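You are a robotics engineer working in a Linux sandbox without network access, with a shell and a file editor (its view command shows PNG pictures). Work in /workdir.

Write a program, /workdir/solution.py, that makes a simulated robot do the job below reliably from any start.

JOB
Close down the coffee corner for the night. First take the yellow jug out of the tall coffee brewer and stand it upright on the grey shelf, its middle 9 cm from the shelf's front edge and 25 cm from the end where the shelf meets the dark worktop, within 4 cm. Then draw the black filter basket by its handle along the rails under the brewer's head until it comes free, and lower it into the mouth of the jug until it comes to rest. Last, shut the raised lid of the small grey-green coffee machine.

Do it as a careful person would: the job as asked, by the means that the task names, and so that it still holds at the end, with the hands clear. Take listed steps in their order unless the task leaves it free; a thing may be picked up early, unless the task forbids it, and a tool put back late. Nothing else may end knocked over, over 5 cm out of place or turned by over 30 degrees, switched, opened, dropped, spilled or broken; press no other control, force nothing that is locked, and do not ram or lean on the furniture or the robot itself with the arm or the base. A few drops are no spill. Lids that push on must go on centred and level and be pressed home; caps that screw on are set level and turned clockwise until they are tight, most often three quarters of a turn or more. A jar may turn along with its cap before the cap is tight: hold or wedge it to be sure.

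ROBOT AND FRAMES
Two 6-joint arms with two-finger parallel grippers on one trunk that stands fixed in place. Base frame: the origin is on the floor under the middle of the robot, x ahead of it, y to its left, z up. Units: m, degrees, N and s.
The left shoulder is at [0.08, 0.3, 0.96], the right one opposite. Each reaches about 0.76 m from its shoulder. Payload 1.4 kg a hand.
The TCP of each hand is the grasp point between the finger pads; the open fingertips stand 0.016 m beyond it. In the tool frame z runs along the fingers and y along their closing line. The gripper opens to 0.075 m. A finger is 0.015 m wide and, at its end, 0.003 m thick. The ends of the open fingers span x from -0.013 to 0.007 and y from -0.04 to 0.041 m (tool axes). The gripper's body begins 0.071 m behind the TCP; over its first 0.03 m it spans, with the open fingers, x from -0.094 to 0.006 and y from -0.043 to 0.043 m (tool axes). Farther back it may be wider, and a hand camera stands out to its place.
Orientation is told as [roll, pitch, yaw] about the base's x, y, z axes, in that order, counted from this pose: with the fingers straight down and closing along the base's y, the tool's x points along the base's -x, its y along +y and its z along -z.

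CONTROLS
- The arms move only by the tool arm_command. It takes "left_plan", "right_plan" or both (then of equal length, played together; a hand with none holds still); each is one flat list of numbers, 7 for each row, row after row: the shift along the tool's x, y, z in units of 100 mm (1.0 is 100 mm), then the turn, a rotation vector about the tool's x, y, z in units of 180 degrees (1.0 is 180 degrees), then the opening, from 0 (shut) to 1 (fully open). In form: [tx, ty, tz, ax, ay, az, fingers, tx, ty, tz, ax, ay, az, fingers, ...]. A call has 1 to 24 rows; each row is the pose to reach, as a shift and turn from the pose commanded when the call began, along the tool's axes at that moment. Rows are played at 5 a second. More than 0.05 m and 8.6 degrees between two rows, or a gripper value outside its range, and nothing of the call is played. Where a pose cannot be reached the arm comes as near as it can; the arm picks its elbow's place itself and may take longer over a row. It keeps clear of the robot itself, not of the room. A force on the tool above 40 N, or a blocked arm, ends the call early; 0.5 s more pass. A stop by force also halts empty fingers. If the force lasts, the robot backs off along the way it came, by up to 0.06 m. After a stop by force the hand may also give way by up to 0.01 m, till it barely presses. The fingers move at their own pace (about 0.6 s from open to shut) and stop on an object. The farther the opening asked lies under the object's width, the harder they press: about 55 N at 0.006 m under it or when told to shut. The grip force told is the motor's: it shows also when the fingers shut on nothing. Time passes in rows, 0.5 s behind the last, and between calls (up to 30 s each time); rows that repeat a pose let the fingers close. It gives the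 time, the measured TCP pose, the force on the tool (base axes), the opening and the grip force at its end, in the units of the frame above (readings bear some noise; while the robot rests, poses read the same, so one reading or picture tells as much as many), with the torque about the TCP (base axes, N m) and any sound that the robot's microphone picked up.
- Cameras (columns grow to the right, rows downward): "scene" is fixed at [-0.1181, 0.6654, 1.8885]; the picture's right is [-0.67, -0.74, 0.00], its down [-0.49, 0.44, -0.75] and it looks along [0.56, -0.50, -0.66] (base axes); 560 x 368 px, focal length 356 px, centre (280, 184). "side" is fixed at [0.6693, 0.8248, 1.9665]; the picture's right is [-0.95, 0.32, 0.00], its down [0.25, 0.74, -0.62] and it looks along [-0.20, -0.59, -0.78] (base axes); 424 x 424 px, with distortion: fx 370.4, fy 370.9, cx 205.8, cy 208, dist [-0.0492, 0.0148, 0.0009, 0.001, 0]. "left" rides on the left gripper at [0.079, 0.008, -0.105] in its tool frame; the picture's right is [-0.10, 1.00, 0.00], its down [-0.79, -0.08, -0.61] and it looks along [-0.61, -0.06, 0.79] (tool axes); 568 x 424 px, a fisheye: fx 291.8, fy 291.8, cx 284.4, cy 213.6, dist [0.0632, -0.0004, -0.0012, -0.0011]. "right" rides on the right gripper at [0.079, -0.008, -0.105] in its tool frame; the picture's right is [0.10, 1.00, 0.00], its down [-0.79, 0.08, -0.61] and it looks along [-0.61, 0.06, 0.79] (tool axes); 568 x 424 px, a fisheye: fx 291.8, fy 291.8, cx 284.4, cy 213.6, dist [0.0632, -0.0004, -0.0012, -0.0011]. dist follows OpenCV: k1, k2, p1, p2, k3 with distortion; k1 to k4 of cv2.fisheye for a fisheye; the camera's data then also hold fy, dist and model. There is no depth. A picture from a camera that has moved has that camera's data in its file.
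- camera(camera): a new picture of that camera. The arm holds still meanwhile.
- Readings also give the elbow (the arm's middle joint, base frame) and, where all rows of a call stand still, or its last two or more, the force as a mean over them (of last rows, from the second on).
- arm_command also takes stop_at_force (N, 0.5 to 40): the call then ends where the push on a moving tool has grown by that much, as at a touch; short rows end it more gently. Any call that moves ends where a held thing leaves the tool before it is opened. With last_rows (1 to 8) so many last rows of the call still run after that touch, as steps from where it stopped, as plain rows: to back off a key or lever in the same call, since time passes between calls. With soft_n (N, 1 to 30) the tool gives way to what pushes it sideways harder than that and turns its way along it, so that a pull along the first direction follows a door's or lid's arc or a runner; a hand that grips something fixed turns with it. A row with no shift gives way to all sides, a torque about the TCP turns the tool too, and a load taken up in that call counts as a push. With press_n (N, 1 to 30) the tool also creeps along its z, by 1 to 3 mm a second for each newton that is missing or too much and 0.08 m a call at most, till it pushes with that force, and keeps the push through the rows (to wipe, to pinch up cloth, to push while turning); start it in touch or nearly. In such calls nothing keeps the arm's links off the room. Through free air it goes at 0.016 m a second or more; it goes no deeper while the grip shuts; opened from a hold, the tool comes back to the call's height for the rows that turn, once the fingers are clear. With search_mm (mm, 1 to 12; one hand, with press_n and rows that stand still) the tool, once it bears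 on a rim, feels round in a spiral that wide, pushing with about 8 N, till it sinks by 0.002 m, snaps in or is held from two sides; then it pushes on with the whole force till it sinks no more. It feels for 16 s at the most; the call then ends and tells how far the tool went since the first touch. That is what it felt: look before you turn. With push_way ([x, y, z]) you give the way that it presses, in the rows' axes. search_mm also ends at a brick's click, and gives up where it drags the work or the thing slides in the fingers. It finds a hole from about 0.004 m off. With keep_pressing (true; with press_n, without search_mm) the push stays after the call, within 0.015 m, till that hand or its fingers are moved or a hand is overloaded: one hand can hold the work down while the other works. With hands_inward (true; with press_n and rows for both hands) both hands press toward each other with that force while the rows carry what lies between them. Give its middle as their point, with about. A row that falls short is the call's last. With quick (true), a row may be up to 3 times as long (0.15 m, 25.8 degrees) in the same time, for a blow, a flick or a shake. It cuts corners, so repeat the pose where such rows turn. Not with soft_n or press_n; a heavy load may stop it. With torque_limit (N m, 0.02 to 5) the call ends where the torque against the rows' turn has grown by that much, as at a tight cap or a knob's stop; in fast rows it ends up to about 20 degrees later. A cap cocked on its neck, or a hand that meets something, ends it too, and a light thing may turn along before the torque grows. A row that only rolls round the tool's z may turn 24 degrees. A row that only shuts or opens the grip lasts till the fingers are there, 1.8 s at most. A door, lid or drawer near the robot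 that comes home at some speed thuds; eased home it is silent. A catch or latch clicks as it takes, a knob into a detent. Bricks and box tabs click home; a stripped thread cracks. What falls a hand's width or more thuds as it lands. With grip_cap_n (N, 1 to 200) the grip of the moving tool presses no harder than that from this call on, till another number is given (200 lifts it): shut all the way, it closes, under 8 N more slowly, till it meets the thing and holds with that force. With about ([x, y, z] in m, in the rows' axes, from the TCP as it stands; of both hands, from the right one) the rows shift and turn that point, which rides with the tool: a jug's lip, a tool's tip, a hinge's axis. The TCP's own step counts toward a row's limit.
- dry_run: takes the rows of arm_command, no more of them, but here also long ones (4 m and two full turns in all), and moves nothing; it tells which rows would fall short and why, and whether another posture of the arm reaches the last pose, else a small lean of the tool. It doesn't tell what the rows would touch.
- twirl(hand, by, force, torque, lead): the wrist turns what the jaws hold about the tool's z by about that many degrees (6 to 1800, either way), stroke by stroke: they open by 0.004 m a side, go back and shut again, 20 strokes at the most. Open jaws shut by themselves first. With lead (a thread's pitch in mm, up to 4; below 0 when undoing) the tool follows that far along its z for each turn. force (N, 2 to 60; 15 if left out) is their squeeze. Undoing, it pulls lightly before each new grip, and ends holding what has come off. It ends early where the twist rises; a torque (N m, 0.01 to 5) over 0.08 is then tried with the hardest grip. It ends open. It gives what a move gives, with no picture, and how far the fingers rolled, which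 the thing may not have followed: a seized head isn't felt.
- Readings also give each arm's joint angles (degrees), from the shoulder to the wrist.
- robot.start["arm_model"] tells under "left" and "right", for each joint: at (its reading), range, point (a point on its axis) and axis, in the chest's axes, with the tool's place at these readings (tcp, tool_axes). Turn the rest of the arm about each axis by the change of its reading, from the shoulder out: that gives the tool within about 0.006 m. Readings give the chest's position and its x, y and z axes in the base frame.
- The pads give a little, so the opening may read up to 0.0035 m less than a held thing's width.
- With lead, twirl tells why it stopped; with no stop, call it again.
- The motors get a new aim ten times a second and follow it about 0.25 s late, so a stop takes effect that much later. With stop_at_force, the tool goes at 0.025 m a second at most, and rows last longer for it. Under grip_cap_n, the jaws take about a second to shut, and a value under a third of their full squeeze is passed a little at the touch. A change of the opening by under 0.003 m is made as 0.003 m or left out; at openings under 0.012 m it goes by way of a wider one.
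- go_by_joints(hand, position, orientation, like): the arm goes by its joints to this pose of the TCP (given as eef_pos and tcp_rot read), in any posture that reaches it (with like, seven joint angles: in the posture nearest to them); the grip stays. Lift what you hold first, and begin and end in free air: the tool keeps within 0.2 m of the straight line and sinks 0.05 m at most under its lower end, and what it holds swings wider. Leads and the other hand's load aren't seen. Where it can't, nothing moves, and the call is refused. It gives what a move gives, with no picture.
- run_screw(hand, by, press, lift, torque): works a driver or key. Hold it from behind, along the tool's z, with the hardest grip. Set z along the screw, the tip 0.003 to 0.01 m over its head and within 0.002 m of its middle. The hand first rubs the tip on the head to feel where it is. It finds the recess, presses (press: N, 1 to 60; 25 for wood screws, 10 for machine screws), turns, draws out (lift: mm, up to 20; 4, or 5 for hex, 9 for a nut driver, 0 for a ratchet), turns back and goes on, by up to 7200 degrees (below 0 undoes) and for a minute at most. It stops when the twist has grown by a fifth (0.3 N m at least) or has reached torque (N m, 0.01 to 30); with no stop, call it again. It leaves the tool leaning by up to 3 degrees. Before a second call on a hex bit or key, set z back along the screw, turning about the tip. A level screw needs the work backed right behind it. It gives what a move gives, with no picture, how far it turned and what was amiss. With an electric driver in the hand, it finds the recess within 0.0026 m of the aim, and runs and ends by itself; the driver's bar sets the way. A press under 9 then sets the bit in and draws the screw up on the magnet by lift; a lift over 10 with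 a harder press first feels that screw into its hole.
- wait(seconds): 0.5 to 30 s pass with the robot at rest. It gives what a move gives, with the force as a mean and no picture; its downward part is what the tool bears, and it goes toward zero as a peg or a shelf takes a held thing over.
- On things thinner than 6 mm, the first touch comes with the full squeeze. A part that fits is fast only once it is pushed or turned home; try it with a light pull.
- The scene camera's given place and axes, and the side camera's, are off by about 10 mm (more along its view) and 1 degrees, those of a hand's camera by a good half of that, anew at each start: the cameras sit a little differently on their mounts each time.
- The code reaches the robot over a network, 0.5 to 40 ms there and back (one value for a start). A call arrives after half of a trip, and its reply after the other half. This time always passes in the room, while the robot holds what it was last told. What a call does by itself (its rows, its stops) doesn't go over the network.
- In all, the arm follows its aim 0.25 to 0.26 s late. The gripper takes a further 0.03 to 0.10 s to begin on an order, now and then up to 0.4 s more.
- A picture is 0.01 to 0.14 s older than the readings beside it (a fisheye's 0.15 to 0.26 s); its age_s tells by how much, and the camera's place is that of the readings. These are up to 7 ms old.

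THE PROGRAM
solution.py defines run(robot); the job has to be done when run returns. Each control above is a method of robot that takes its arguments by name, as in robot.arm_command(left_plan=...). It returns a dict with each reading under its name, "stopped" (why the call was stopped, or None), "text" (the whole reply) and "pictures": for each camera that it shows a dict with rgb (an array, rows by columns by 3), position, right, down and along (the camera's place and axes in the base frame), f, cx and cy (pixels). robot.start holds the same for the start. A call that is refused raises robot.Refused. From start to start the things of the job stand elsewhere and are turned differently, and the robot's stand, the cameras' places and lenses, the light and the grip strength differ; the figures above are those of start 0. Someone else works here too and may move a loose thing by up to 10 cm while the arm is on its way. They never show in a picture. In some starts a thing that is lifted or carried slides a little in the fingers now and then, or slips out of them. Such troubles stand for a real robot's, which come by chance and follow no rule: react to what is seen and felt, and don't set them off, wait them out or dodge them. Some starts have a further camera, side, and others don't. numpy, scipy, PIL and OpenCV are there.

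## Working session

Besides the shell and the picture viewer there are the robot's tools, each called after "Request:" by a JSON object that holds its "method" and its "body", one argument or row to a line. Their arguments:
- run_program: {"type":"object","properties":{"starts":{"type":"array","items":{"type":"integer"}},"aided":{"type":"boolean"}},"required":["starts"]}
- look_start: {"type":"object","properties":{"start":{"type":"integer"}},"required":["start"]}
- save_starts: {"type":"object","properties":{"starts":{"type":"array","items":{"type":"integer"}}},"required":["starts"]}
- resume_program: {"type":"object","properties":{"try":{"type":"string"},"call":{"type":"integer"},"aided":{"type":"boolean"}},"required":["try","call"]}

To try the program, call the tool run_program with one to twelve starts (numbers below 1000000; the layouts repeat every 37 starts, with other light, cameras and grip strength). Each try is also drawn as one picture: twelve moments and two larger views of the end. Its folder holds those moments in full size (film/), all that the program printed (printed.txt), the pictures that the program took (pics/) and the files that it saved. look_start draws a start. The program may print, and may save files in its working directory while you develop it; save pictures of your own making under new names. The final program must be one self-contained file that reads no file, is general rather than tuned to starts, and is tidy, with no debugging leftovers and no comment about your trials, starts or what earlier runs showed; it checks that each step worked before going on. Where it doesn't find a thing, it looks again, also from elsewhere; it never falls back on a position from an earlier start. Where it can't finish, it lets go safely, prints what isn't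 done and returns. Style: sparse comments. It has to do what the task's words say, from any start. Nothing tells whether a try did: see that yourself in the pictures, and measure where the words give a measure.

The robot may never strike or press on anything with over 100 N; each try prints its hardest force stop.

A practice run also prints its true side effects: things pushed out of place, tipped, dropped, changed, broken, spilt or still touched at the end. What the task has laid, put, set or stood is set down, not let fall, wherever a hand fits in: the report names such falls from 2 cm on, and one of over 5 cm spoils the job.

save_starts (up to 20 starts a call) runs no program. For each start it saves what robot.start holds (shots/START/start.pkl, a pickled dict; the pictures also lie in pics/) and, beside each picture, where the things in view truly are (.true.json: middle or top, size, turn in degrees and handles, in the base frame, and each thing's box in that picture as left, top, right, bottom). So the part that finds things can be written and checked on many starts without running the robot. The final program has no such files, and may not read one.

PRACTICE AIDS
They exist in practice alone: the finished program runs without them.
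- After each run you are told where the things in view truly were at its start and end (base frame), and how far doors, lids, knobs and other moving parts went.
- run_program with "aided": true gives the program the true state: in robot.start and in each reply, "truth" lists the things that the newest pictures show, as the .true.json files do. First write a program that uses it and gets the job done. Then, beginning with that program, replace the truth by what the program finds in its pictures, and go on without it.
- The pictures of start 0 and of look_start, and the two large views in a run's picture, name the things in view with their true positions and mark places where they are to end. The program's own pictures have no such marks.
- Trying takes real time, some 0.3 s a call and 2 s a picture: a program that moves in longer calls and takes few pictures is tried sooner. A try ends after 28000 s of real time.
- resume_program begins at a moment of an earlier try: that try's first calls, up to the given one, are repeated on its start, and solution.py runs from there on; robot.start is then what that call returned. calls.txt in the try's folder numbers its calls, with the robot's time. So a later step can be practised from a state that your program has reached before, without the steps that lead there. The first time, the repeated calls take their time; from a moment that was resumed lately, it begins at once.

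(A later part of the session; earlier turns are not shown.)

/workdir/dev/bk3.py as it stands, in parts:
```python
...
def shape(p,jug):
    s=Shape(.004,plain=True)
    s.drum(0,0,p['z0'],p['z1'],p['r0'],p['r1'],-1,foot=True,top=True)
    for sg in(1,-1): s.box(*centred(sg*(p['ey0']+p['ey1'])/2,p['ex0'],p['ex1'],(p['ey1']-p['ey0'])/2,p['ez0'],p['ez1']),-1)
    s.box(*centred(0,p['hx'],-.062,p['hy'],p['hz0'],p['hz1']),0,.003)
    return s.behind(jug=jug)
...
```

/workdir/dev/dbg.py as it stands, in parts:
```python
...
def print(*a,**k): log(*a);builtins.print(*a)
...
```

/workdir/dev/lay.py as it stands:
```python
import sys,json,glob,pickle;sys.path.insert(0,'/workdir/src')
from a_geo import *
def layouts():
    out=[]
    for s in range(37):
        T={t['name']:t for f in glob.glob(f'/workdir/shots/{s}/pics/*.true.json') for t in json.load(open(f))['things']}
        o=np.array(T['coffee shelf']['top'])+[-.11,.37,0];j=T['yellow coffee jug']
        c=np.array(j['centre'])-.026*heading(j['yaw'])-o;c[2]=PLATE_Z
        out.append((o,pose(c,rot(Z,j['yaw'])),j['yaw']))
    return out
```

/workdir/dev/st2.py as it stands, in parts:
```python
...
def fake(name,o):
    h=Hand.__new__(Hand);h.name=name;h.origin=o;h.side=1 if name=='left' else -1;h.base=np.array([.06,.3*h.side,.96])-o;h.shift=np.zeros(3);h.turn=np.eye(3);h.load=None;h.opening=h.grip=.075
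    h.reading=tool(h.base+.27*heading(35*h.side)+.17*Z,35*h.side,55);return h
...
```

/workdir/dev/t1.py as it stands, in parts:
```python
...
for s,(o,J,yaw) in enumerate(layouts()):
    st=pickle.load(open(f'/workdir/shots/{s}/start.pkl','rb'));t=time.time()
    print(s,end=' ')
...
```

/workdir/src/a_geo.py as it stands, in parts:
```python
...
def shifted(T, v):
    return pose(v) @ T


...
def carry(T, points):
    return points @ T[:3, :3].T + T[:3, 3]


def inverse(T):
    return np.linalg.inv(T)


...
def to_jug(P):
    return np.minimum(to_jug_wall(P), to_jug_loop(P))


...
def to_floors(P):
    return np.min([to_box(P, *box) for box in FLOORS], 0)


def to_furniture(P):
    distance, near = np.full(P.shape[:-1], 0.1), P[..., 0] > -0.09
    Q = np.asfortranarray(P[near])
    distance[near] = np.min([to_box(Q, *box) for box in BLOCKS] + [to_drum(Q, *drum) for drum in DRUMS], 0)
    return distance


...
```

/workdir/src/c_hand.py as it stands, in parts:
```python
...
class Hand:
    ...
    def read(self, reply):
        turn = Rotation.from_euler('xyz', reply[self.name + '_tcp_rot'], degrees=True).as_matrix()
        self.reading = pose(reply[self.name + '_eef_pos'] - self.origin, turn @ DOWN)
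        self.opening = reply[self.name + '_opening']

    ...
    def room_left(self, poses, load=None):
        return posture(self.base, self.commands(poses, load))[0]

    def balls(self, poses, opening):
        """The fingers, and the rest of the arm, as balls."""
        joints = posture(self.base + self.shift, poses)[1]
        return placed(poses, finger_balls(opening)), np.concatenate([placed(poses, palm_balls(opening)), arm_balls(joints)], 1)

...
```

Request:
{"method": "run_program", "body": {
  "starts": [38,39,41,52,57,65,66,67,70,73],
  "aided": true
}}

```text
start 38: the program ran to its end; ended at 215 s after 111 calls; force stops 0; side effects: none; picture: runs/018_start38/film.png
truly, at the start (base frame, m): yellow coffee jug middle [0.56, -0.227, 1.023], turned 25.0 degrees; coffee shelf top [0.55, 0.2, 0.9], turned -90.0 degrees; mesh filter basket middle [0.524, -0.235, 1.273], turned -90.0 degrees; coffee pad machine lid middle [0.637, -0.018, 1.251], turned to 60.0 degrees (shut 0.0, open 95.0); filter coffee brewer cord middle [0.525, -0.353, 0.922]; filter coffee brewer plug middle [0.51, -0.375, 1.0], turned -180.0 degrees; steel airpot middle [0.684, 0.166, 1.052], turned -152.0 degrees; kitchen roll middle [0.765, 0.3, 1.027], turned -90.0 degrees; coffee pad machine brew button middle [0.516, -0.018, 1.1], slid to -0.0 (shut 0.0, open 0.004); coffee pad machine middle [0.647, -0.018, 1.035], turned -90.0 degrees
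truly, at the end (base frame, m): yellow coffee jug middle [0.524, 0.329, 0.995], turned 97.0 degrees; coffee shelf top [0.55, 0.2, 0.9], turned -90.0 degrees; mesh filter basket middle [0.495, 0.272, 1.059], turned -47.0 degrees; coffee pad machine lid middle [0.594, -0.018, 1.193], turned to -0.0 degrees (shut 0.0, open 95.0); filter coffee brewer plug middle [0.51, -0.375, 1.0], turned -180.0 degrees; filter coffee brewer brew button middle [0.464, -0.297, 1.392], slid to -0.0 (shut 0.0, open 0.004); filter coffee brewer cord middle [0.525, -0.353, 0.922]
truly, parts that move: coffee pad machine lid turns from 0 (shut) to 95 (open) degrees: 60 at the start, -0 to 60 on the way, -0 at the end; coffee pad machine brew button slides from 0 (shut) to 4 (open) mm: -0 at the start, -0 to -0 on the way, -0 at the end; filter coffee brewer brew button slides from 0 (shut) to 4 (open) mm: -0 at the start, -0 to -0 on the way, -0 at the end; filter coffee brewer tank lid turns from 0 (shut) to 100 (open) degrees: -0 at the start, -0 to -0 on the way, -0 at the end; steel airpot lid turns from 0 (shut) to 105 (open) degrees: -0 at the start, -0 to -0 on the way, -0 at the end; steel airpot pump button slides from 0 (shut) to 32 (open) mm: -0 at the start, -0 to -0 on the way, -0 at the end
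SURVEY [ 0.094 -0.807] 26 truth [ 0.096 -0.808  0.028] yaw 25.0 tilt 0
PLAN right rim az,dip [-44.5  20. ] roll 0.0 G [-0.055 -0.029  0.184] -> yaw 92
SURVEY [ 0.057 -0.801] 92 truth [ 0.059 -0.801  0.028] yaw 91.0 tilt 0
PLAN left loop az,dip [-28.5   0. ] roll 0.0 G [ 0.106 -0.005  0.125] -> yaw 98
SURVEY [ 0.089 -0.268] 99 truth [ 0.087 -0.267  0.   ] yaw 97.0 tilt 0
PLAN right handle az,dip [0. 0.] roll 0.0 G [-0.119  0.    -0.002] -> yaw 40
SURVEY [ 0.088 -0.268] 99 truth [ 0.087 -0.267  0.   ] yaw 97.0 tilt 0
F 12 True [1. 1. 3.] [15. -6.]

start 39: the program ran to its end; ended at 216 s after 115 calls; force stops 0; side effects: none; picture: runs/018_start39/film.png
truly, at the start (base frame, m): yellow coffee jug middle [0.556, -0.251, 1.023], turned 14.0 degrees; coffee shelf top [0.55, 0.2, 0.9], turned -90.0 degrees; mesh filter basket middle [0.524, -0.235, 1.273], turned -90.0 degrees; coffee pad machine lid middle [0.637, -0.018, 1.251], turned to 60.0 degrees (shut 0.0, open 95.0); filter coffee brewer cord middle [0.525, -0.353, 0.922]; filter coffee brewer plug middle [0.51, -0.375, 1.0], turned -180.0 degrees; steel airpot middle [0.684, 0.166, 1.052], turned -152.0 degrees; kitchen roll middle [0.765, 0.3, 1.027], turned -90.0 degrees; coffee pad machine brew button middle [0.516, -0.018, 1.1], slid to -0.0 (shut 0.0, open 0.004); coffee pad machine middle [0.647, -0.018, 1.035], turned -90.0 degrees
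truly, at the end (base frame, m): yellow coffee jug middle [0.527, 0.326, 0.995], turned 95.0 degrees; mesh filter basket middle [0.495, 0.27, 1.059], turned -49.0 degrees; coffee pad machine lid middle [0.594, -0.018, 1.193], turned to -0.0 degrees (shut 0.0, open 95.0); filter coffee brewer plug middle [0.51, -0.375, 1.0], turned -180.0 degrees; filter coffee brewer brew button middle [0.464, -0.297, 1.392], slid to -0.0 (shut 0.0, open 0.004); filter coffee brewer cord middle [0.525, -0.353, 0.922]
truly, parts that move: coffee pad machine lid turns from 0 (shut) to 95 (open) degrees: 60 at the start, -0 to 60 on the way, -0 at the end; coffee pad machine brew button slides from 0 (shut) to 4 (open) mm: -0 at the start, -0 to -0 on the way, -0 at the end; steel airpot lid turns from 0 (shut) to 105 (open) degrees: -0 at the start, -0 to -0 on the way, -0 at the end; filter coffee brewer brew button slides from 0 (shut) to 4 (open) mm: -0 at the start, -0 to -0 on the way, -0 at the end; filter coffee brewer tank lid turns from 0 (shut) to 100 (open) degrees: -0 at the start, -0 to -0 on the way, -0 at the end; steel airpot pump button slides from 0 (shut) to 32 (open) mm: -0 at the start, -0 to -0 on the way, -0 at the end
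SURVEY [ 0.09  -0.826] 16 truth [ 0.091 -0.827  0.028] yaw 14.0 tilt 0
PLAN right rim az,dip [-13.5  20. ] roll 0.0 G [0.038 0.049 0.184] -> yaw 86
SURVEY [ 0.061 -0.802] 90 truth [ 0.062 -0.803  0.028] yaw 90.0 tilt 0
PLAN left loop az,dip [-30.   0.] roll 0.0 G [ 0.106 -0.005  0.125] -> yaw 97
SURVEY [ 0.09  -0.269] 96 truth [ 0.09  -0.268  0.   ] yaw 96.0 tilt 0
PLAN right handle az,dip [0. 0.] roll 0.0 G [-0.119  0.    -0.002] -> yaw 40
SURVEY [ 0.088 -0.271] 96 truth [ 0.089 -0.27   0.   ] yaw 95.0 tilt 0
F 12 True [ 1. -0.  4.] [15. -6.]

start 41: the program ran to its end; ended at 219 s after 114 calls; force stops 0; side effects: none; picture: runs/018_start41/film.png
truly, at the start (base frame, m): yellow coffee jug middle [0.556, -0.266, 1.023], turned 0.0 degrees; coffee shelf top [0.55, 0.2, 0.9], turned -90.0 degrees; mesh filter basket middle [0.524, -0.235, 1.273], turned -90.0 degrees; coffee pad machine lid middle [0.637, -0.018, 1.251], turned to 60.0 degrees (shut 0.0, open 95.0); filter coffee brewer cord middle [0.525, -0.353, 0.922]; filter coffee brewer plug middle [0.51, -0.375, 1.0], turned -180.0 degrees; steel airpot middle [0.684, 0.166, 1.052], turned -152.0 degrees; kitchen roll middle [0.765, 0.3, 1.027], turned -90.0 degrees; coffee pad machine brew button middle [0.516, -0.018, 1.1], slid to -0.0 (shut 0.0, open 0.004); coffee pad machine middle [0.647, -0.018, 1.035], turned -90.0 degrees
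truly, at the end (base frame, m): yellow coffee jug middle [0.527, 0.328, 0.995], turned 73.0 degrees; coffee shelf top [0.55, 0.2, 0.9], turned -90.0 degrees; mesh filter basket middle [0.483, 0.272, 1.069], turned -50.0 degrees; coffee pad machine lid middle [0.594, -0.018, 1.193], turned to -0.0 degrees (shut 0.0, open 95.0); filter coffee brewer plug middle [0.51, -0.375, 1.0], turned -180.0 degrees; filter coffee brewer brew button middle [0.464, -0.297, 1.392], slid to -0.0 (shut 0.0, open 0.004); filter coffee brewer cord middle [0.525, -0.353, 0.922]
truly, parts that move: coffee pad machine lid turns from 0 (shut) to 95 (open) degrees: 60 at the start, -0 to 60 on the way, -0 at the end; coffee pad machine brew button slides from 0 (shut) to 4 (open) mm: -0 at the start, -0 to -0 on the way, -0 at the end; steel airpot lid turns from 0 (shut) to 105 (open) degrees: -0 at the start, -0 to -0 on the way, -0 at the end; filter coffee brewer brew button slides from 0 (shut) to 4 (open) mm: -0 at the start, -0 to -0 on the way, -0 at the end; filter coffee brewer tank lid turns from 0 (shut) to 100 (open) degrees: -0 at the start, -0 to -0 on the way, -0 at the end; steel airpot pump button slides from 0 (shut) to 32 (open) mm: -0 at the start, -0 to -0 on the way, -0 at the end; coffee drawers top drawer slides from 0 (shut) to 390 (open) mm: 0 at the start, 0 to 0 on the way, 0 at the end
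SURVEY [ 0.089 -0.835] 0 truth [ 0.09  -0.836  0.028] yaw 0.0 tilt 0
PLAN right rim az,dip [-10.  20.] roll 0.0 G [0.019 0.059 0.184] -> yaw 70
SURVEY [ 0.062 -0.803] 74 truth [ 0.063 -0.803  0.028] yaw 72.0 tilt 0
PLAN left loop az,dip [-6.5  0. ] roll 0.0 G [ 0.11  -0.006  0.125] -> yaw 74
SURVEY [ 0.08  -0.268] 74 truth [ 0.079 -0.267  0.   ] yaw 73.0 tilt 0
PLAN right handle az,dip [0. 0.] roll 0.0 G [-0.119  0.    -0.002] -> yaw 40
SURVEY [ 0.079 -0.268] 72 truth [ 0.079 -0.267  0.   ] yaw 73.0 tilt 0
F 12 True [ 1. -0.  3.] [15. -6.]

start 52: the program ran to its end; ended at 208 s after 112 calls; force stops 0; side effects: none; picture: runs/018_start52/film.png
truly, at the start (base frame, m): yellow coffee jug middle [0.586, -0.227, 1.023], turned -67.0 degrees; coffee shelf top [0.55, 0.2, 0.9], turned -90.0 degrees; mesh filter basket middle [0.524, -0.235, 1.273], turned -90.0 degrees; coffee pad machine lid middle [0.637, -0.018, 1.251], turned to 60.0 degrees (shut 0.0, open 95.0); filter coffee brewer cord middle [0.525, -0.353, 0.922]; filter coffee brewer plug middle [0.51, -0.375, 1.0], turned -180.0 degrees; steel airpot middle [0.684, 0.166, 1.052], turned -152.0 degrees; kitchen roll middle [0.765, 0.3, 1.027], turned -90.0 degrees; coffee pad machine brew button middle [0.516, -0.018, 1.1], slid to -0.0 (shut 0.0, open 0.004); coffee pad machine middle [0.647, -0.018, 1.035], turned -90.0 degrees
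truly, at the end (base frame, m): yellow coffee jug middle [0.529, 0.304, 0.995], turned -80.0 degrees; coffee shelf top [0.55, 0.2, 0.9], turned -90.0 degrees; mesh filter basket middle [0.493, 0.297, 1.06], turned -44.0 degrees; coffee pad machine lid middle [0.594, -0.018, 1.193], turned to -0.0 degrees (shut 0.0, open 95.0); filter coffee brewer plug middle [0.51, -0.375, 1.0], turned -180.0 degrees; filter coffee brewer brew button middle [0.464, -0.297, 1.392], slid to -0.0 (shut 0.0, open 0.004); filter coffee brewer cord middle [0.525, -0.353, 0.922]
truly, parts that move: coffee pad machine lid turns from 0 (shut) to 95 (open) degrees: 60 at the start, -0 to 60 on the way, -0 at the end; coffee pad machine brew button slides from 0 (shut) to 4 (open) mm: -0 at the start, -0 to -0 on the way, -0 at the end; steel airpot lid turns from 0 (shut) to 105 (open) degrees: -0 at the start, -0 to -0 on the way, -0 at the end; filter coffee brewer tank lid turns from 0 (shut) to 100 (open) degrees: -0 at the start, -0 to -0 on the way, -0 at the end; filter coffee brewer brew button slides from 0 (shut) to 4 (open) mm: -0 at the start, -0 to -0 on the way, -0 at the end; steel airpot pump button slides from 0 (shut) to 32 (open) mm: -0 at the start, -0 to -0 on the way, -0 at the end
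SURVEY [ 0.135 -0.773] -66 truth [ 0.136 -0.773  0.028] yaw -67.0 tilt 0
PLAN right loop az,dip [4. 0.] roll 0.0 G [ 0.107 -0.006  0.125] -> yaw -116
SURVEY [ 0.074 -0.803] -112 truth [ 0.076 -0.803  0.028] yaw -115.0 tilt 0
PLAN right loop az,dip [-12.5   0. ] roll 0.0 G [0.108 0.006 0.125] -> yaw -82
SURVEY [ 0.085 -0.241] -84 truth [ 0.084 -0.241  0.   ] yaw -82.0 tilt 0
PLAN right handle az,dip [ 0. -5.] roll 0.0 G [-0.119  0.    -0.002] -> yaw 50
SURVEY [ 0.083 -0.241] -80 truth [ 0.084 -0.24   0.   ] yaw -80.0 tilt 0
F 12 True [ 2. -0.  3.] [15. -6.]

start 57: the program ran to its end; ended at 11 s after 6 calls; force stops 1, the hardest at 40 N; side effects: none; picture: runs/018_start57/film.png
truly, at the start (base frame, m): yellow coffee jug middle [0.579, -0.113, 1.023], turned -95.0 degrees; coffee shelf top [0.55, 0.3, 0.9], turned -90.0 degrees; mesh filter basket middle [0.524, -0.135, 1.273], turned -90.0 degrees; coffee pad machine lid middle [0.637, 0.082, 1.251], turned to 60.0 degrees (shut 0.0, open 95.0); filter coffee brewer cord middle [0.525, -0.253, 0.922]; filter coffee brewer plug middle [0.51, -0.275, 1.0], turned -180.0 degrees; coffee pad machine brew button middle [0.516, 0.082, 1.1], slid to -0.0 (shut 0.0, open 0.004); steel airpot middle [0.684, 0.266, 1.052], turned -152.0 degrees; coffee pad machine middle [0.647, 0.082, 1.035], turned -90.0 degrees; kitchen roll middle [0.765, 0.4, 1.027], turned -90.0 degrees; pad machine water tank middle [0.742, 0.082, 1.038], turned -90.0 degrees
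truly, at the end (base frame, m): yellow coffee jug middle [0.579, -0.113, 1.023], turned -95.0 degrees; coffee shelf top [0.55, 0.3, 0.9], turned -90.0 degrees; mesh filter basket middle [0.524, -0.135, 1.273], turned -90.0 degrees; coffee pad machine lid middle [0.637, 0.082, 1.251], turned to 60.0 degrees (shut 0.0, open 95.0); filter coffee brewer plug middle [0.51, -0.275, 1.0], turned -180.0 degrees; coffee pad machine brew button middle [0.516, 0.082, 1.1], slid to -0.0 (shut 0.0, open 0.004); coffee pad machine middle [0.647, 0.082, 1.035], turned -90.0 degrees
truly, parts that move: coffee pad machine lid turns from 0 (shut) to 95 (open) degrees: 60 at the start, 60 to 60 on the way, 60 at the end; coffee pad machine brew button slides from 0 (shut) to 4 (open) mm: -0 at the start, -0 to -0 on the way, -0 at the end; steel airpot lid turns from 0 (shut) to 105 (open) degrees: -0 at the start, -0 to -0 on the way, -0 at the end; steel airpot pump button slides from 0 (shut) to 32 (open) mm: -0 at the start, -0 to -0 on the way, -0 at the end
  STOP 5 stopped in row 3 (right hand): the force on the tool passed its limit at 40 N (the readings are from after the stop); the commanded pose is now the measured one
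Trying again, as the right arm was stopped (stopped in row 3 (right hand): the force on the tool passed its limit at 40 N (the readings are from after the stop); the commanded pose is now the measured one).
  STOP 6 
Giving up, as the left arm was stopped (out of reach). Not done: standing the jug on its place; lowering the basket into the jug; shutting the lid.

start 65: the program ran to its end; ended at 324 s after 165 calls; force stops 0; side effects: none; picture: runs/018_start65/film.png
truly, at the start (base frame, m): yellow coffee jug middle [0.566, -0.206, 1.023], turned -3.0 degrees; coffee shelf top [0.55, 0.2, 0.9], turned -90.0 degrees; mesh filter basket middle [0.524, -0.235, 1.273], turned -90.0 degrees; coffee pad machine lid middle [0.637, -0.018, 1.251], turned to 60.0 degrees (shut 0.0, open 95.0); filter coffee brewer plug middle [0.51, -0.375, 1.0], turned -180.0 degrees; steel airpot middle [0.684, 0.166, 1.052], turned -152.0 degrees; kitchen roll middle [0.765, 0.3, 1.027], turned -90.0 degrees; coffee pad machine middle [0.647, -0.018, 1.035], turned -90.0 degrees
truly, at the end (base frame, m): yellow coffee jug middle [0.513, 0.334, 0.995], turned 108.0 degrees; coffee shelf top [0.55, 0.2, 0.9], turned -90.0 degrees; mesh filter basket middle [0.495, 0.272, 1.059], turned -36.0 degrees; coffee pad machine lid middle [0.594, -0.018, 1.193], turned to -0.0 degrees (shut 0.0, open 95.0); filter coffee brewer plug middle [0.51, -0.375, 1.0], turned -180.0 degrees; filter coffee brewer brew button middle [0.464, -0.297, 1.392], slid to -0.0 (shut 0.0, open 0.004); filter coffee brewer cord middle [0.525, -0.353, 0.922]
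truly, parts that move: coffee pad machine lid turns from 0 (shut) to 95 (open) degrees: 60 at the start, -0 to 60 on the way, -0 at the end; steel airpot lid turns from 0 (shut) to 105 (open) degrees: -0 at the start, -0 to -0 on the way, -0 at the end; coffee pad machine brew button slides from 0 (shut) to 4 (open) mm: -0 at the start, -0 to -0 on the way, -0 at the end; filter coffee brewer tank lid turns from 0 (shut) to 100 (open) degrees: -0 at the start, -0 to -0 on the way, -0 at the end; filter coffee brewer brew button slides from 0 (shut) to 4 (open) mm: -0 at the start, -0 to -0 on the way, -0 at the end; steel airpot pump button slides from 0 (shut) to 32 (open) mm: -0 at the start, -0 to -0 on the way, -0 at the end
SURVEY [ 0.1   -0.773] -2 truth [ 0.1   -0.775  0.028] yaw -3.0 tilt 0
PLAN right rim az,dip [-41.5  20. ] roll 0.0 G [-0.033 -0.052  0.184] -> yaw 55
Trying again, as the jug has slipped out.
SURVEY [ 0.06  -0.798] 54 truth [ 0.061 -0.798  0.028] yaw 53.0 tilt 0
PLAN right rim az,dip [ 4. 20.] roll 0.0 G [0.052 0.033 0.184] -> yaw 104
SURVEY [ 0.057 -0.802] 105 truth [ 0.058 -0.802  0.028] yaw 106.0 tilt 0
PLAN left loop az,dip [-25.   0.] roll 0.0 G [ 0.105 -0.005  0.125] -> yaw 112
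Trying again, as the jug is not where it was.
SURVEY [ 0.057 -0.802] 105 truth [ 0.058 -0.802  0.028] yaw 106.0 tilt 0
PLAN left loop az,dip [-25.   0.] roll 0.0 G [ 0.105 -0.005  0.125] -> yaw 112
Trying again, as the jug is not where it was.
SURVEY [ 0.057 -0.802] 105 truth [ 0.058 -0.802  0.028] yaw 106.0 tilt 0
PLAN left loop az,dip [-25.   0.] roll 0.0 G [ 0.105 -0.005  0.125] -> yaw 112
Trying again, as the jug is not where it was.
SURVEY [ 0.057 -0.802] 105 truth [ 0.058 -0.802  0.028] yaw 106.0 tilt 0
PLAN left loop az,dip [-25.   0.] roll 0.0 G [ 0.105 -0.005  0.125] -> yaw 112
SURVEY [ 0.084 -0.26 ] 111 truth [ 0.083 -0.258  0.   ] yaw 110.0 tilt 0
PLAN right handle az,dip [0. 0.] roll 0.0 G [-0.119  0.    -0.002] -> yaw 50
SURVEY [ 0.081 -0.262] 110 truth [ 0.081 -0.261  0.   ] yaw 108.0 tilt 0
F 12 True [ 1. -0.  3.] [15. -6.]

start 66: the program ran to its end; ended at 215 s after 116 calls; force stops 0; side effects: none; picture: runs/018_start66/film.png
truly, at the start (base frame, m): yellow coffee jug middle [0.561, -0.306, 1.023], turned 6.0 degrees; coffee shelf top [0.55, 0.1, 0.9], turned -90.0 degrees; mesh filter basket middle [0.524, -0.335, 1.273], turned -90.0 degrees; coffee pad machine lid middle [0.637, -0.118, 1.251], turned to 60.0 degrees (shut 0.0, open 95.0); filter coffee brewer cord middle [0.525, -0.453, 0.922]; filter coffee brewer plug middle [0.51, -0.475, 1.0], turned -180.0 degrees; coffee pad machine brew button middle [0.516, -0.118, 1.1], slid to -0.0 (shut 0.0, open 0.004); coffee pad machine middle [0.647, -0.118, 1.035], turned -90.0 degrees; kitchen roll middle [0.765, 0.2, 1.027], turned -90.0 degrees; coffee drawers top drawer middle [0.461, 0.679, 0.766], slid to 0.0 (shut 0.0, open 0.39); steel airpot middle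 [0.684, 0.066, 1.052], turned -152.0 degrees
truly, at the end (base frame, m): yellow coffee jug middle [0.523, 0.23, 0.995], turned 133.0 degrees; coffee shelf top [0.55, 0.1, 0.9], turned -90.0 degrees; mesh filter basket middle [0.498, 0.188, 1.069], turned -60.0 degrees; coffee pad machine lid middle [0.594, -0.118, 1.193], turned to -0.0 degrees (shut 0.0, open 95.0); filter coffee brewer plug middle [0.51, -0.475, 1.0], turned -180.0 degrees; filter coffee brewer brew button middle [0.464, -0.397, 1.392], slid to -0.0 (shut 0.0, open 0.004); filter coffee brewer cord middle [0.525, -0.453, 0.922]; coffee pad machine brew button middle [0.516, -0.118, 1.1], slid to -0.0 (shut 0.0, open 0.004)
truly, parts that move: coffee pad machine lid turns from 0 (shut) to 95 (open) degrees: 60 at the start, -0 to 60 on the way, -0 at the end; coffee pad machine brew button slides from 0 (shut) to 4 (open) mm: -0 at the start, -0 to -0 on the way, -0 at the end; coffee drawers top drawer slides from 0 (shut) to 390 (open) mm: 0 at the start, 0 to 0 on the way, 0 at the end; filter coffee brewer brew button slides from 0 (shut) to 4 (open) mm: -0 at the start, -0 to -0 on the way, -0 at the end; filter coffee brewer tank lid turns from 0 (shut) to 100 (open) degrees: -0 at the start, -0 to -0 on the way, -0 at the end; steel airpot lid turns from 0 (shut) to 105 (open) degrees: -0 at the start, -0 to -0 on the way, -0 at the end; steel airpot pump button slides from 0 (shut) to 32 (open) mm: -0 at the start, -0 to -0 on the way, -0 at the end
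SURVEY [ 0.094 -0.778] 9 truth [ 0.095 -0.779  0.028] yaw 6.0 tilt 0
PLAN right rim az,dip [-51.  20.] roll 0.0 G [-0.049 -0.038  0.184] -> yaw 76
SURVEY [ 0.059 -0.799] 74 truth [ 0.06  -0.8    0.028] yaw 72.0 tilt 0
PLAN right loop az,dip [-6.5  0. ] roll 0.0 G [ 0.11  -0.006  0.125] -> yaw 134
SURVEY [ 0.1  -0.26] 135 truth [ 0.1   -0.258  0.   ] yaw 133.0 tilt 0
PLAN right handle az,dip [0. 5.] roll 0.0 G [-0.119  0.    -0.002] -> yaw 30
SURVEY [ 0.099 -0.26 ] 135 truth [ 0.1   -0.259  0.   ] yaw 133.0 tilt 0
F 12 True [ 1. -0.  3.] [ 5. -6.]

start 67: the program ran to its end; ended at 172 s after 83 calls; force stops 0; side effects: none; picture: runs/018_start67/film.png
truly, at the start (base frame, m): yellow coffee jug middle [0.519, -0.27, 1.023], turned -107.0 degrees; coffee shelf top [0.5, 0.15, 0.9], turned -90.0 degrees; mesh filter basket middle [0.474, -0.285, 1.273], turned -90.0 degrees; coffee pad machine lid middle [0.587, -0.068, 1.251], turned to 60.0 degrees (shut 0.0, open 95.0); filter coffee brewer cord middle [0.475, -0.403, 0.922]; filter coffee brewer plug middle [0.46, -0.425, 1.0], turned -180.0 degrees; coffee pad machine middle [0.597, -0.068, 1.035], turned -90.0 degrees; steel airpot middle [0.634, 0.116, 1.052], turned -152.0 degrees; kitchen roll middle [0.715, 0.25, 1.027], turned -90.0 degrees
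truly, at the end (base frame, m): yellow coffee jug middle [0.481, 0.245, 0.995], turned -86.0 degrees; coffee shelf top [0.5, 0.15, 0.9], turned -90.0 degrees; mesh filter basket middle [0.445, 0.242, 1.059], turned -50.0 degrees; coffee pad machine lid middle [0.544, -0.068, 1.193], turned to -0.0 degrees (shut 0.0, open 95.0); filter coffee brewer plug middle [0.46, -0.425, 1.0], turned -180.0 degrees; filter coffee brewer brew button middle [0.414, -0.347, 1.392], slid to -0.0 (shut 0.0, open 0.004); filter coffee brewer cord middle [0.475, -0.403, 0.922]; coffee pad machine brew button middle [0.466, -0.068, 1.1], slid to -0.0 (shut 0.0, open 0.004); filter coffee brewer tank lid middle [0.544, -0.285, 1.453], turned to -0.0 degrees (shut 0.0, open 100.0)
truly, parts that move: coffee pad machine lid turns from 0 (shut) to 95 (open) degrees: 60 at the start, -0 to 60 on the way, -0 at the end; steel airpot lid turns from 0 (shut) to 105 (open) degrees: -0 at the start, -0 to -0 on the way, -0 at the end; steel airpot pump button slides from 0 (shut) to 32 (open) mm: -0 at the start, -0 to -0 on the way, -0 at the end; coffee pad machine brew button slides from 0 (shut) to 4 (open) mm: -0 at the start, -0 to -0 on the way, -0 at the end; filter coffee brewer brew button slides from 0 (shut) to 4 (open) mm: -0 at the start, -0 to -0 on the way, -0 at the end; filter coffee brewer tank lid turns from 0 (shut) to 100 (open) degrees: -0 at the start, -0 to -0 on the way, -0 at the end
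SURVEY [ 0.138 -0.762] -108 truth [ 0.137 -0.765  0.028] yaw -107.0 tilt 0
PLAN right loop az,dip [12.  0.] roll 0.0 G [0.106 0.005 0.125] -> yaw -88
SURVEY [ 0.091 -0.248] -87 truth [ 0.091 -0.247  0.   ] yaw -86.0 tilt 0
PLAN right handle az,dip [0. 0.] roll -1.0 G [-0.123  0.     0.   ] -> yaw 40
SURVEY [ 0.088 -0.25 ] -87 truth [ 0.089 -0.249  0.   ] yaw -86.0 tilt 0
F 28 True [ 1. -1.  1.] [ 0. -6.]

start 70: the program ran to its end; ended at 12 s after 6 calls; force stops 1, the hardest at 40 N; side effects: none; picture: runs/018_start70/film.png
truly, at the start (base frame, m): yellow coffee jug middle [0.563, -0.099, 1.023], turned -170.0 degrees; coffee shelf top [0.55, 0.3, 0.9], turned -90.0 degrees; mesh filter basket middle [0.524, -0.135, 1.273], turned -90.0 degrees; coffee pad machine lid middle [0.637, 0.082, 1.251], turned to 60.0 degrees (shut 0.0, open 95.0); filter coffee brewer plug middle [0.51, -0.275, 1.0], turned -180.0 degrees; coffee pad machine brew button middle [0.516, 0.082, 1.1], slid to -0.0 (shut 0.0, open 0.004); steel airpot middle [0.684, 0.266, 1.052], turned -152.0 degrees; coffee pad machine middle [0.647, 0.082, 1.035], turned -90.0 degrees; kitchen roll middle [0.765, 0.4, 1.027], turned -90.0 degrees; pad machine water tank middle [0.742, 0.082, 1.038], turned -90.0 degrees
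truly, at the end (base frame, m): yellow coffee jug middle [0.563, -0.099, 1.023], turned -170.0 degrees; coffee shelf top [0.55, 0.3, 0.9], turned -90.0 degrees; mesh filter basket middle [0.524, -0.135, 1.273], turned -90.0 degrees; coffee pad machine lid middle [0.637, 0.082, 1.251], turned to 60.0 degrees (shut 0.0, open 95.0); filter coffee brewer plug middle [0.51, -0.275, 1.0], turned -180.0 degrees; coffee pad machine brew button middle [0.516, 0.082, 1.1], slid to -0.0 (shut 0.0, open 0.004); coffee pad machine middle [0.647, 0.082, 1.035], turned -90.0 degrees
truly, parts that move: coffee pad machine lid turns from 0 (shut) to 95 (open) degrees: 60 at the start, 60 to 60 on the way, 60 at the end; coffee pad machine brew button slides from 0 (shut) to 4 (open) mm: -0 at the start, -0 to -0 on the way, -0 at the end; steel airpot lid turns from 0 (shut) to 105 (open) degrees: -0 at the start, -0 to -0 on the way, -0 at the end
  STOP 5 stopped in row 3 (right hand): the force on the tool passed its limit at 40 N (the readings are from after the stop); the commanded pose is now the measured one
Trying again, as the right arm was stopped (stopped in row 3 (right hand): the force on the tool passed its limit at 40 N (the readings are from after the stop); the commanded pose is now the measured one).
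  STOP 6 
Giving up, as the left arm was stopped (out of reach). Not done: standing the jug on its place; lowering the basket into the jug; shutting the lid.

start 73: the program ran to its end; ended at 193 s after 97 calls; force stops 0; side effects: none; picture: runs/018_start73/film.png
truly, at the start (base frame, m): yellow coffee jug middle [0.54, -0.246, 1.023], turned 166.0 degrees; coffee shelf top [0.55, 0.2, 0.9], turned -90.0 degrees; mesh filter basket middle [0.524, -0.235, 1.273], turned -90.0 degrees; coffee pad machine lid middle [0.637, -0.018, 1.251], turned to 60.0 degrees (shut 0.0, open 95.0); filter coffee brewer plug middle [0.51, -0.375, 1.0], turned -180.0 degrees; steel airpot middle [0.684, 0.166, 1.052], turned -152.0 degrees; kitchen roll middle [0.765, 0.3, 1.027], turned -90.0 degrees; coffee pad machine brew button middle [0.516, -0.018, 1.1], slid to -0.0 (shut 0.0, open 0.004); coffee pad machine middle [0.647, -0.018, 1.035], turned -90.0 degrees
truly, at the end (base frame, m): yellow coffee jug middle [0.513, 0.322, 0.995], turned -176.0 degrees; coffee shelf top [0.55, 0.2, 0.9], turned -90.0 degrees; mesh filter basket middle [0.502, 0.294, 1.069], turned -51.0 degrees; coffee pad machine lid middle [0.594, -0.018, 1.193], turned to -0.0 degrees (shut 0.0, open 95.0); filter coffee brewer plug middle [0.51, -0.375, 1.0], turned -180.0 degrees; filter coffee brewer brew button middle [0.464, -0.297, 1.392], slid to -0.0 (shut 0.0, open 0.004); filter coffee brewer cord middle [0.525, -0.353, 0.922]
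truly, parts that move: coffee pad machine lid turns from 0 (shut) to 95 (open) degrees: 60 at the start, -0 to 60 on the way, -0 at the end; coffee pad machine brew button slides from 0 (shut) to 4 (open) mm: -0 at the start, -0 to -0 on the way, -0 at the end; filter coffee brewer tank lid turns from 0 (shut) to 100 (open) degrees: -0 at the start, -0 to -0 on the way, -0 at the end; filter coffee brewer brew button slides from 0 (shut) to 4 (open) mm: -0 at the start, -0 to -0 on the way, -0 at the end; steel airpot lid turns from 0 (shut) to 105 (open) degrees: -0 at the start, -0 to -0 on the way, -0 at the end; steel airpot pump button slides from 0 (shut) to 32 (open) mm: -0 at the start, -0 to -0 on the way, -0 at the end
SURVEY [ 0.122 -0.821] 165 truth [ 0.125 -0.822  0.028] yaw 166.0 tilt 0
PLAN right loop az,dip [35.  0.] roll 0.0 G [ 0.105 -0.005  0.125] -> yaw -175
SURVEY [ 0.092 -0.245] -178 truth [ 0.099 -0.246  0.   ] yaw -175.0 tilt 0
PLAN right handle az,dip [ 0. -5.] roll 0.0 G [-0.119  0.    -0.002] -> yaw 40
SURVEY [ 0.093 -0.246] -178 truth [ 0.099 -0.246  0.   ] yaw -176.0 tilt 0
F 20 True [ 2. -1.  4.] [15. -6.]
```

```bash
cd /workdir/runs && cut -c1-200 018_start57/log.txt; cut -c1-200 018_start70/log.txt | head -8; head -9 017_start37/log.txt | cut -c1-200; ls 018_start57/film; cd ..; python - <<'E'
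import pickle,glob
for s in (0,8,20,33,18,26,3,21,1):
    d=pickle.load(open(f'shots/{s}/start.pkl','rb'));print(s,d['left_eef_pos'],d['right_eef_pos'])
E
```

```text
-- get_bearings t 0.0
1 err [ 0.2 -0.7 -7.8] 0.9 left p [-0.099 -0.373  0.049] az,dip [-140.1   89.2] lag [ 0.2 -0.7 -7.8] F [-1.8, 0.5, -2.0] open 0.0749 0.0
2 err [ 1.7  1.  -3.2] 0.5 left p [-0.177 -0.476  0.247] az,dip [-23.9  50.4] lag [ 1.7  1.  -3.2] F [-0.4, 1.1, -3.1] open 0.0749 0.0
3 align left 0.65 shift [34.4  5.4 -4.1] turn [0.2 1.  0.4]
3   lid 60 expected 60
4 err [ 1.9 -0.9 -2.6] 0.6 left p [-0.212 -0.212  0.247] az,dip [38.6 50.6] lag [ 1.9 -0.9 -2.6] F [-0.4, -1.7, -5.9] open 0.0749 0.0
  STOP 5 stopped in row 3 (right hand): the force on the tool passed its limit at 40 N (the readings are from after the stop); the commanded pose is now the measured one
  !! get_bearings the right arm was stopped (stopped in row 3 (right hand): the force on the tool passed its limit at 40 N (the readings are from after the stop); the commanded pose is now the measure
Trying again, as the right arm was stopped (stopped in row 3 (right hand): the force on the tool passed its limit at 40 N (the readings are from after the stop); the commanded pose is now the measured
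-- get_bearings t 10.0
  STOP 6 
  !! get_bearings the left arm was stopped (out of reach)
Giving up, as the left arm was stopped (out of reach). Not done: standing the jug on its place; lowering the basket into the jug; shutting the lid.
-- park t 11.1
-- get_bearings t 0.0
1 err [-2.4  0.2 -4.7] 0.8 left p [-0.063 -0.354  0.052] az,dip [148.7  89.4] lag [-2.4  0.2 -4.7] F [-1.5, -0.7, -2.8] open 0.075 0.0
2 err [ 0.9 -1.2 -2.1] 0.7 left p [-0.145 -0.473  0.248] az,dip [-26.4  50.7] lag [ 0.9 -1.2 -2.1] F [0.7, 1.1, -0.8] open 0.075 0.0
3 align left 0.67 shift [-1.2 -8.8 -7.6] turn [1.1 1.9 0.4]
3   lid 60 expected 60
4 err [-5.  -0.4 -3.6] 0.7 left p [-0.178 -0.197  0.246] az,dip [37.2 50.4] lag [-5.  -0.4 -3.6] F [-1.6, -2.9, -5.0] open 0.075 0.0
  STOP 5 stopped in row 3 (right hand): the force on the tool passed its limit at 40 N (the readings are from after the stop); the commanded pose is now the measured one
  !! get_bearings the right arm was stopped (stopped in row 3 (right hand): the force on the tool passed its limit at 40 N (the readings are from after the stop); the commanded pose is now the measure
-- get_bearings t 0.0
1 err [-1.6 -0.3 -5.8] 0.8 left p [-0.045 -0.375  0.049] az,dip [156.1  89.2] lag [-1.6 -0.3 -5.8] F [0.5, 0.5, -2.2] open 0.075 0.1
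2 err [ 2.4 -0.3 -3.7] 0.6 left p [-0.124 -0.487  0.246] az,dip [-26.3  50.5] lag [ 2.4 -0.3 -3.7] F [0.2, 0.6, -2.1] open 0.075 0.1
3 align left 0.68 shift [-21.7   2.6  -0.6] turn [ 1.5 -0.7 -2.2]
3   lid 60 expected 60
4 err [-0.5 -3.8 -3. ] 0.9 left p [-0.163 -0.209  0.247] az,dip [40.  50.7] lag [-0.5 -3.8 -3. ] F [-0.1, -1.4, -1.1] open 0.075 0.0
5 err [-1.  -0.8 -4.3] 0.8 right p [-0.141 -0.92   0.048] az,dip [-153.6   89.1] lag [-1.  -0.8 -4.3] F [1.7, -0.3, -1.9] open 0.075 0.0
6 err [ 0.5 -1.9 -6.6] 1.2 right p [-0.146 -0.828  0.243] az,dip [34.8 51.1] lag [ 0.5 -1.9 -6.6] F [0.1, -0.4, -2.4] open 0.075 0.1
7 align right 0.55 shift [-15.5  -5.   -9.2] turn [-4.   0.5 -1.5]
00_0s.png
01_0s.png
02_0s.png
03_6s.png
04_6s.png
05_6s.png
06_6s.png
07_6s.png
08_6s.png
09_11s.png
10_11s.png
11_11s.png
0 [0.397, 0.2995, 0.8845] [0.2999, -0.2458, 0.8826]
8 [0.394, 0.3004, 0.887] [0.3894, -0.2219, 0.8858]
20 [0.3976, 0.3005, 0.8864] [0.3879, -0.2211, 0.8852]
33 [0.3984, 0.3014, 0.8865] [0.3881, -0.2213, 0.8857]
18 [0.3965, 0.2975, 0.885] [0.3065, -0.2994, 0.8844]
26 [0.3981, 0.298, 0.886] [0.3079, -0.301, 0.8847]
3 [0.3963, 0.2973, 0.8857] [0.3078, -0.2998, 0.8847]
21 [0.3071, 0.2982, 0.8844] [0.3064, -0.2981, 0.8845]
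1 [0.398, 0.3, 0.8856] [0.3065, -0.2983, 0.8844]
```

View /workdir/runs/018_start57/film.png

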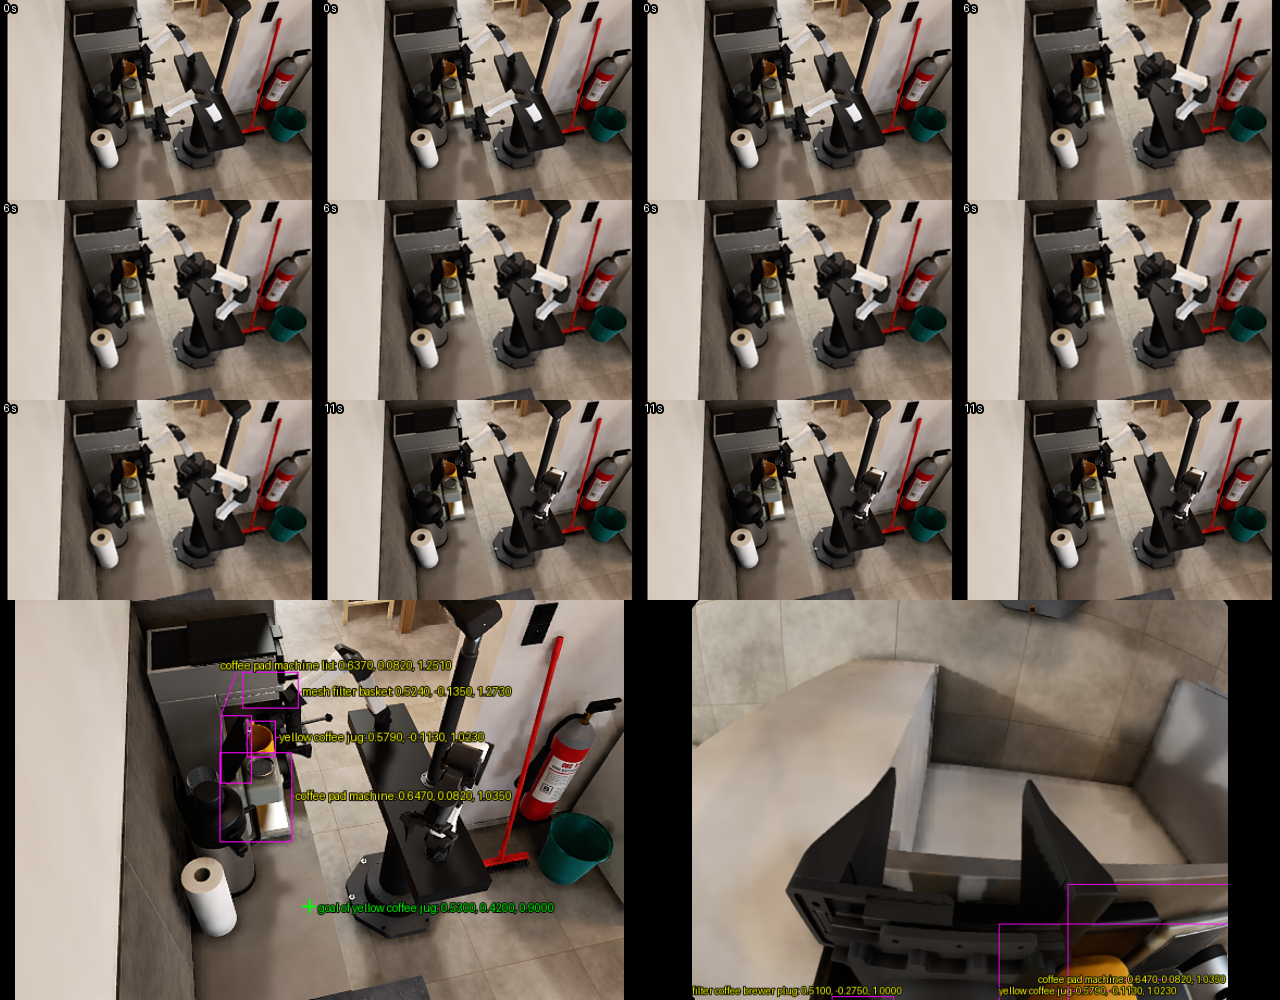

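```bash
cd /workdir && sed -n 6,8p runs/017_start45/log.txt | cut -c1-200; sed -n 6,8p runs/016_start0/log.txt | cut -c1-200; cat dev/st2.py; cd dev; python - <<'E'
from st2 import *
from e_job import *
np.set_printoptions(precision=3,suppress=True)
for s in range(37):
    d=pickle.load(open(f'/workdir/shots/{s}/start.pkl','rb'));o,J,yaw=list(layouts())[s]
    out=[]
    for n in('left','right'):
        h=fake(n,o);h.read(d)
        res=[]
        for mv in((0,0,0),(-.02,0,.07),(-.06,0,0),(-.08,0,.07)):
            T=shifted(h.T,mv)[None];B=np.concatenate(h.balls(T,.075),1)[0];dist=np.minimum(to_furniture(B[:,:3]),to_floors(B[:,:3]))-B[:,3];dist=np.minimum(dist,to_jug(carry(inverse(J),B[:,:3]))-B[:,3]);k=dist.argmin();res.append((round(1000*dist[k]),k,round(h.room_left(T)[0])))
        out.append(f"{n[0]} {h.T[:3,3]} {np.round(d[n+'_tcp_rot'])} {res}".replace('np.int64',''))
    if s in(0,8,20,33,18,1,3,21,16): print(s,*out,sep='\n  ')
print(len(B))
E
```

```text
4 err [-3.  -2.6 -2.8] 0.8 left p [-0.195 -0.219  0.247] az,dip [40.6 50.7] lag [-3.  -2.6 -2.8] F [0.6, -1.6, -1.5] open 0.075 0.1
5 err [4.  0.7 0.5] 1.2 right p [-0.074 -0.909  0.056] az,dip [47.4 88.1] lag [4.  0.7 0.5] F [-0.6, -1.4, -1.0] open 0.075 0.0
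6 err [ 0.9  1.5 -2.5] 0.4 right p [-0.172 -0.839  0.247] az,dip [34.6 50.2] lag [ 0.9  1.5 -2.5] F [0.9, -0.3, -1.4] open 0.075 0.1
4 err [-1.8 -2.5 -3.2] 0.7 left p [-0.17  -0.214  0.247] az,dip [41.2 50.6] lag [-1.8 -2.5 -3.2] F [-2.7, -2.4, -6.2] open 0.075 0.1
5 err [-1.3 -1.6 -3.6] 0.8 right p [-0.145 -0.932  0.049] az,dip [-153.6   89.1] lag [-1.3 -1.6 -3.6] F [-0.7, -1.0, -2.2] open 0.075 0.0
6 err [-0.3 -0.2 -4.6] 1.1 right p [-0.152 -0.834  0.245] az,dip [35.4 50.9] lag [-0.3 -0.2 -4.6] F [0.3, -0.5, -2.2] open 0.075 0.0
from lay import *
from d_plan import *
import time
np.set_printoptions(precision=3,suppress=True)
def fake(name,o):
    h=Hand.__new__(Hand);h.name=name;h.origin=o;h.side=1 if name=='left' else -1;h.base=np.array([.06,.3*h.side,.96])-o;h.shift=np.zeros(3);h.turn=np.eye(3);h.load=None;h.opening=h.grip=.075
    h.reading=tool(h.base+.27*heading(35*h.side)+.17*Z,35*h.side,55);return h
LG,RG,BG=list(loop_grips(True)),list(rim_grips())+list(loop_grips(False)),basket_grips()
GOAL=np.array([.09,-.25,0]);TT=np.array([.09,BREWER_Y+.01,PLATE_Z])
def desc(p,J):
    c,h,g,fr=p;T=J@g.way[-1];return f"{h.name} {'rim' if len(g.way)==3 else 'loop'} az {bearing(T[:3,2]):.0f} dip {-np.degrees(np.arcsin(T[2,2])):.0f} -> yaw {bearing(fr[-1][:3,0]):.0f} c {c:.1f}"
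if __name__=='__main__':
  print(len(LG),len(RG))
  LL=layouts();rng=np.random.default_rng(1)
  while len(LL)<37+60:
    yaw=round(rng.uniform(-180,180));J=pose((rng.uniform(.06,.155),BREWER_Y+rng.uniform(-.06,.06),.028),rot(Z,yaw))
    if clearance(placed(J[None],jug_load(np.eye(4)).balls),to_furniture)[0]>.002: LL.append((LL[rng.integers(37)][0],J,yaw))
  for s,(o,J,yaw) in enumerate(LL):
    if len(sys.argv)>1 and str(s) not in sys.argv: continue
    P=Planner([fake('left',o),fake('right',o)]);P.jug=J;t=time.time();print(s,o[:2]-[.44,.67],J[:2,3]-[0,BREWER_Y],yaw,end=': ')
    for it in range(5):
        up=P.jug[:3,3]+.015*Z
        p=P.best_carry('jug',P.usable_grips('jug',LG,.012,5),jug_load,strung(up,(-.04,up[1]*.3+.7*(BREWER_Y+.03),.06),(-.04,-.5,.06),GOAL+.04*Z,GOAL+.01*Z))
        if p[1]: print('CARRY',desc(p,P.jug),end=' ');break
        up=P.jug[:3,3]+.006*Z;OUT=np.array([.045,BREWER_Y+.005,.034]);REST=np.array([.07,BREWER_Y+.005,.034])
        p=P.best_carry('jug',P.usable_grips('jug',LG+RG,.004,20),jug_load,np.r_[strung(up,OUT,step=.02),[OUT]*9,[REST]*2],lambda y:.1*np.maximum(abs(wrap(y-150))-15,0))
        if not p[1]: print('NONE',end=' ');break
        print(desc(p,P.jug),end=' | ');P.jug=shifted(p[3][-1],-.006*Z)
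    print(round(time.time()-t,1))
0
  l [-0.043 -0.37  -0.016] [ 0. -0. -1.] [(11, (13), 28), (55, (95), 15), (38, (94), 33), (55, (95), 18)]
  r [-0.14  -0.916 -0.017] [-0.  0. -0.] [(22, (120), 35), (41, (119), 19), (55, (95), 35), (55, (95), 17)]
1
  l [-0.042 -0.27  -0.014] [-0. -0. -0.] [(11, (13), 28), (55, (95), 15), (39, (88), 33), (55, (95), 18)]
  r [-0.134 -0.868 -0.016] [ 0. -0.  0.] [(29, (114), 34), (48, (114), 19), (55, (95), 35), (55, (95), 17)]
3
  l [-0.044 -0.173 -0.014] [-0.  0. -1.] [(11, (13), 28), (55, (95), 15), (39, (88), 33), (55, (95), 18)]
  r [-0.132 -0.77  -0.015] [-0. -0.  1.] [(55, (95), 35), (55, (95), 19), (55, (95), 35), (55, (95), 17)]
8
  l [-0.046 -0.37  -0.013] [ 0.  1. -0.] [(14, (13), 27), (55, (95), 14), (40, (94), 32), (55, (95), 17)]
  r [-0.051 -0.892 -0.014] [ 0. -0.  0.] [(0, (94), 29), (-3, (94), 15), (28, (94), 33), (46, (94), 18)]
16
  l [-0.042 -0.222 -0.015] [-0. -0. -1.] [(10, (13), 28), (55, (95), 15), (38, (88), 33), (55, (95), 18)]
  r [-0.134 -0.819 -0.016] [-0. -0.  0.] [(19, (113), 35), (39, (113), 19), (55, (95), 35), (55, (95), 17)]
18
  l [-0.044 -0.323 -0.015] [-0.  0. -1.] [(11, (13), 28), (55, (95), 15), (38, (88), 33), (55, (95), 18)]
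  r [-0.134 -0.919 -0.016] [-0. -0.  0.] [(6, (120), 34), (25, (120), 19), (55, (95), 35), (55, (95), 17)]
20
  l [-0.042 -0.369 -0.014] [-0. -0.  0.] [(12, (13), 28), (55, (95), 15), (40, (88), 33), (55, (95), 18)]
  r [-0.052 -0.891 -0.015] [-0. -0.  0.] [(2, (93), 28), (-1, (94), 15), (30, (94), 33), (48, (94), 18)]
21
  l [-0.083 -0.222 -0.016] [-0. -0. -1.] [(36, (88), 35), (55, (95), 19), (55, (95), 35), (55, (95), 17)]
  r [-0.084 -0.818 -0.016] [ 0. -0.  1.] [(20, (94), 34), (41, (114), 19), (55, (95), 35), (55, (95), 17)]
33
  l [-0.042 -0.369 -0.014] [ 0. -0. -0.] [(11, (34), 28), (55, (95), 15), (40, (94), 33), (55, (95), 18)]
  r [-0.052 -0.891 -0.014] [ 0. -0.  0.] [(1, (94), 28), (-2, (94), 15), (29, (94), 33), (47, (94), 18)]
122
```

```bash
cd /workdir && ls runs/018_start57/pics shots/20/pics; python - <<'E'
import cv2,glob,numpy as np
a=cv2.imread('runs/018_start57/film/00_0s.png');print(a.shape)
b=cv2.imread('runs/018_start57/film/11_11s.png')
h,w=a.shape[:2]
c=[cv2.resize(i[:int(h*.6),int(w*.2):int(w*.65)],None,fx=1000/(w*.45)*.8,fy=1000/(w*.45)*.8,interpolation=cv2.INTER_CUBIC) for i in(a,b)]
cv2.imwrite('dev/m.png',(255*(np.hstack(c)/255)**.6).astype(np.uint8))
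E
```

```text
runs/018_start57/pics:
000_left.json
000_left.png
000_right.json
000_right.png
000_scene.json
000_scene.png
000_side.json
000_side.png
004_left.json
004_left.png

shots/20/pics:
000_left.json
000_left.png
000_left.true.json
000_right.json
000_right.png
000_right.true.json
000_scene.json
000_scene.png
000_scene.true.json
000_side.json
000_side.png
000_side.true.json
(400, 640, 3)
```

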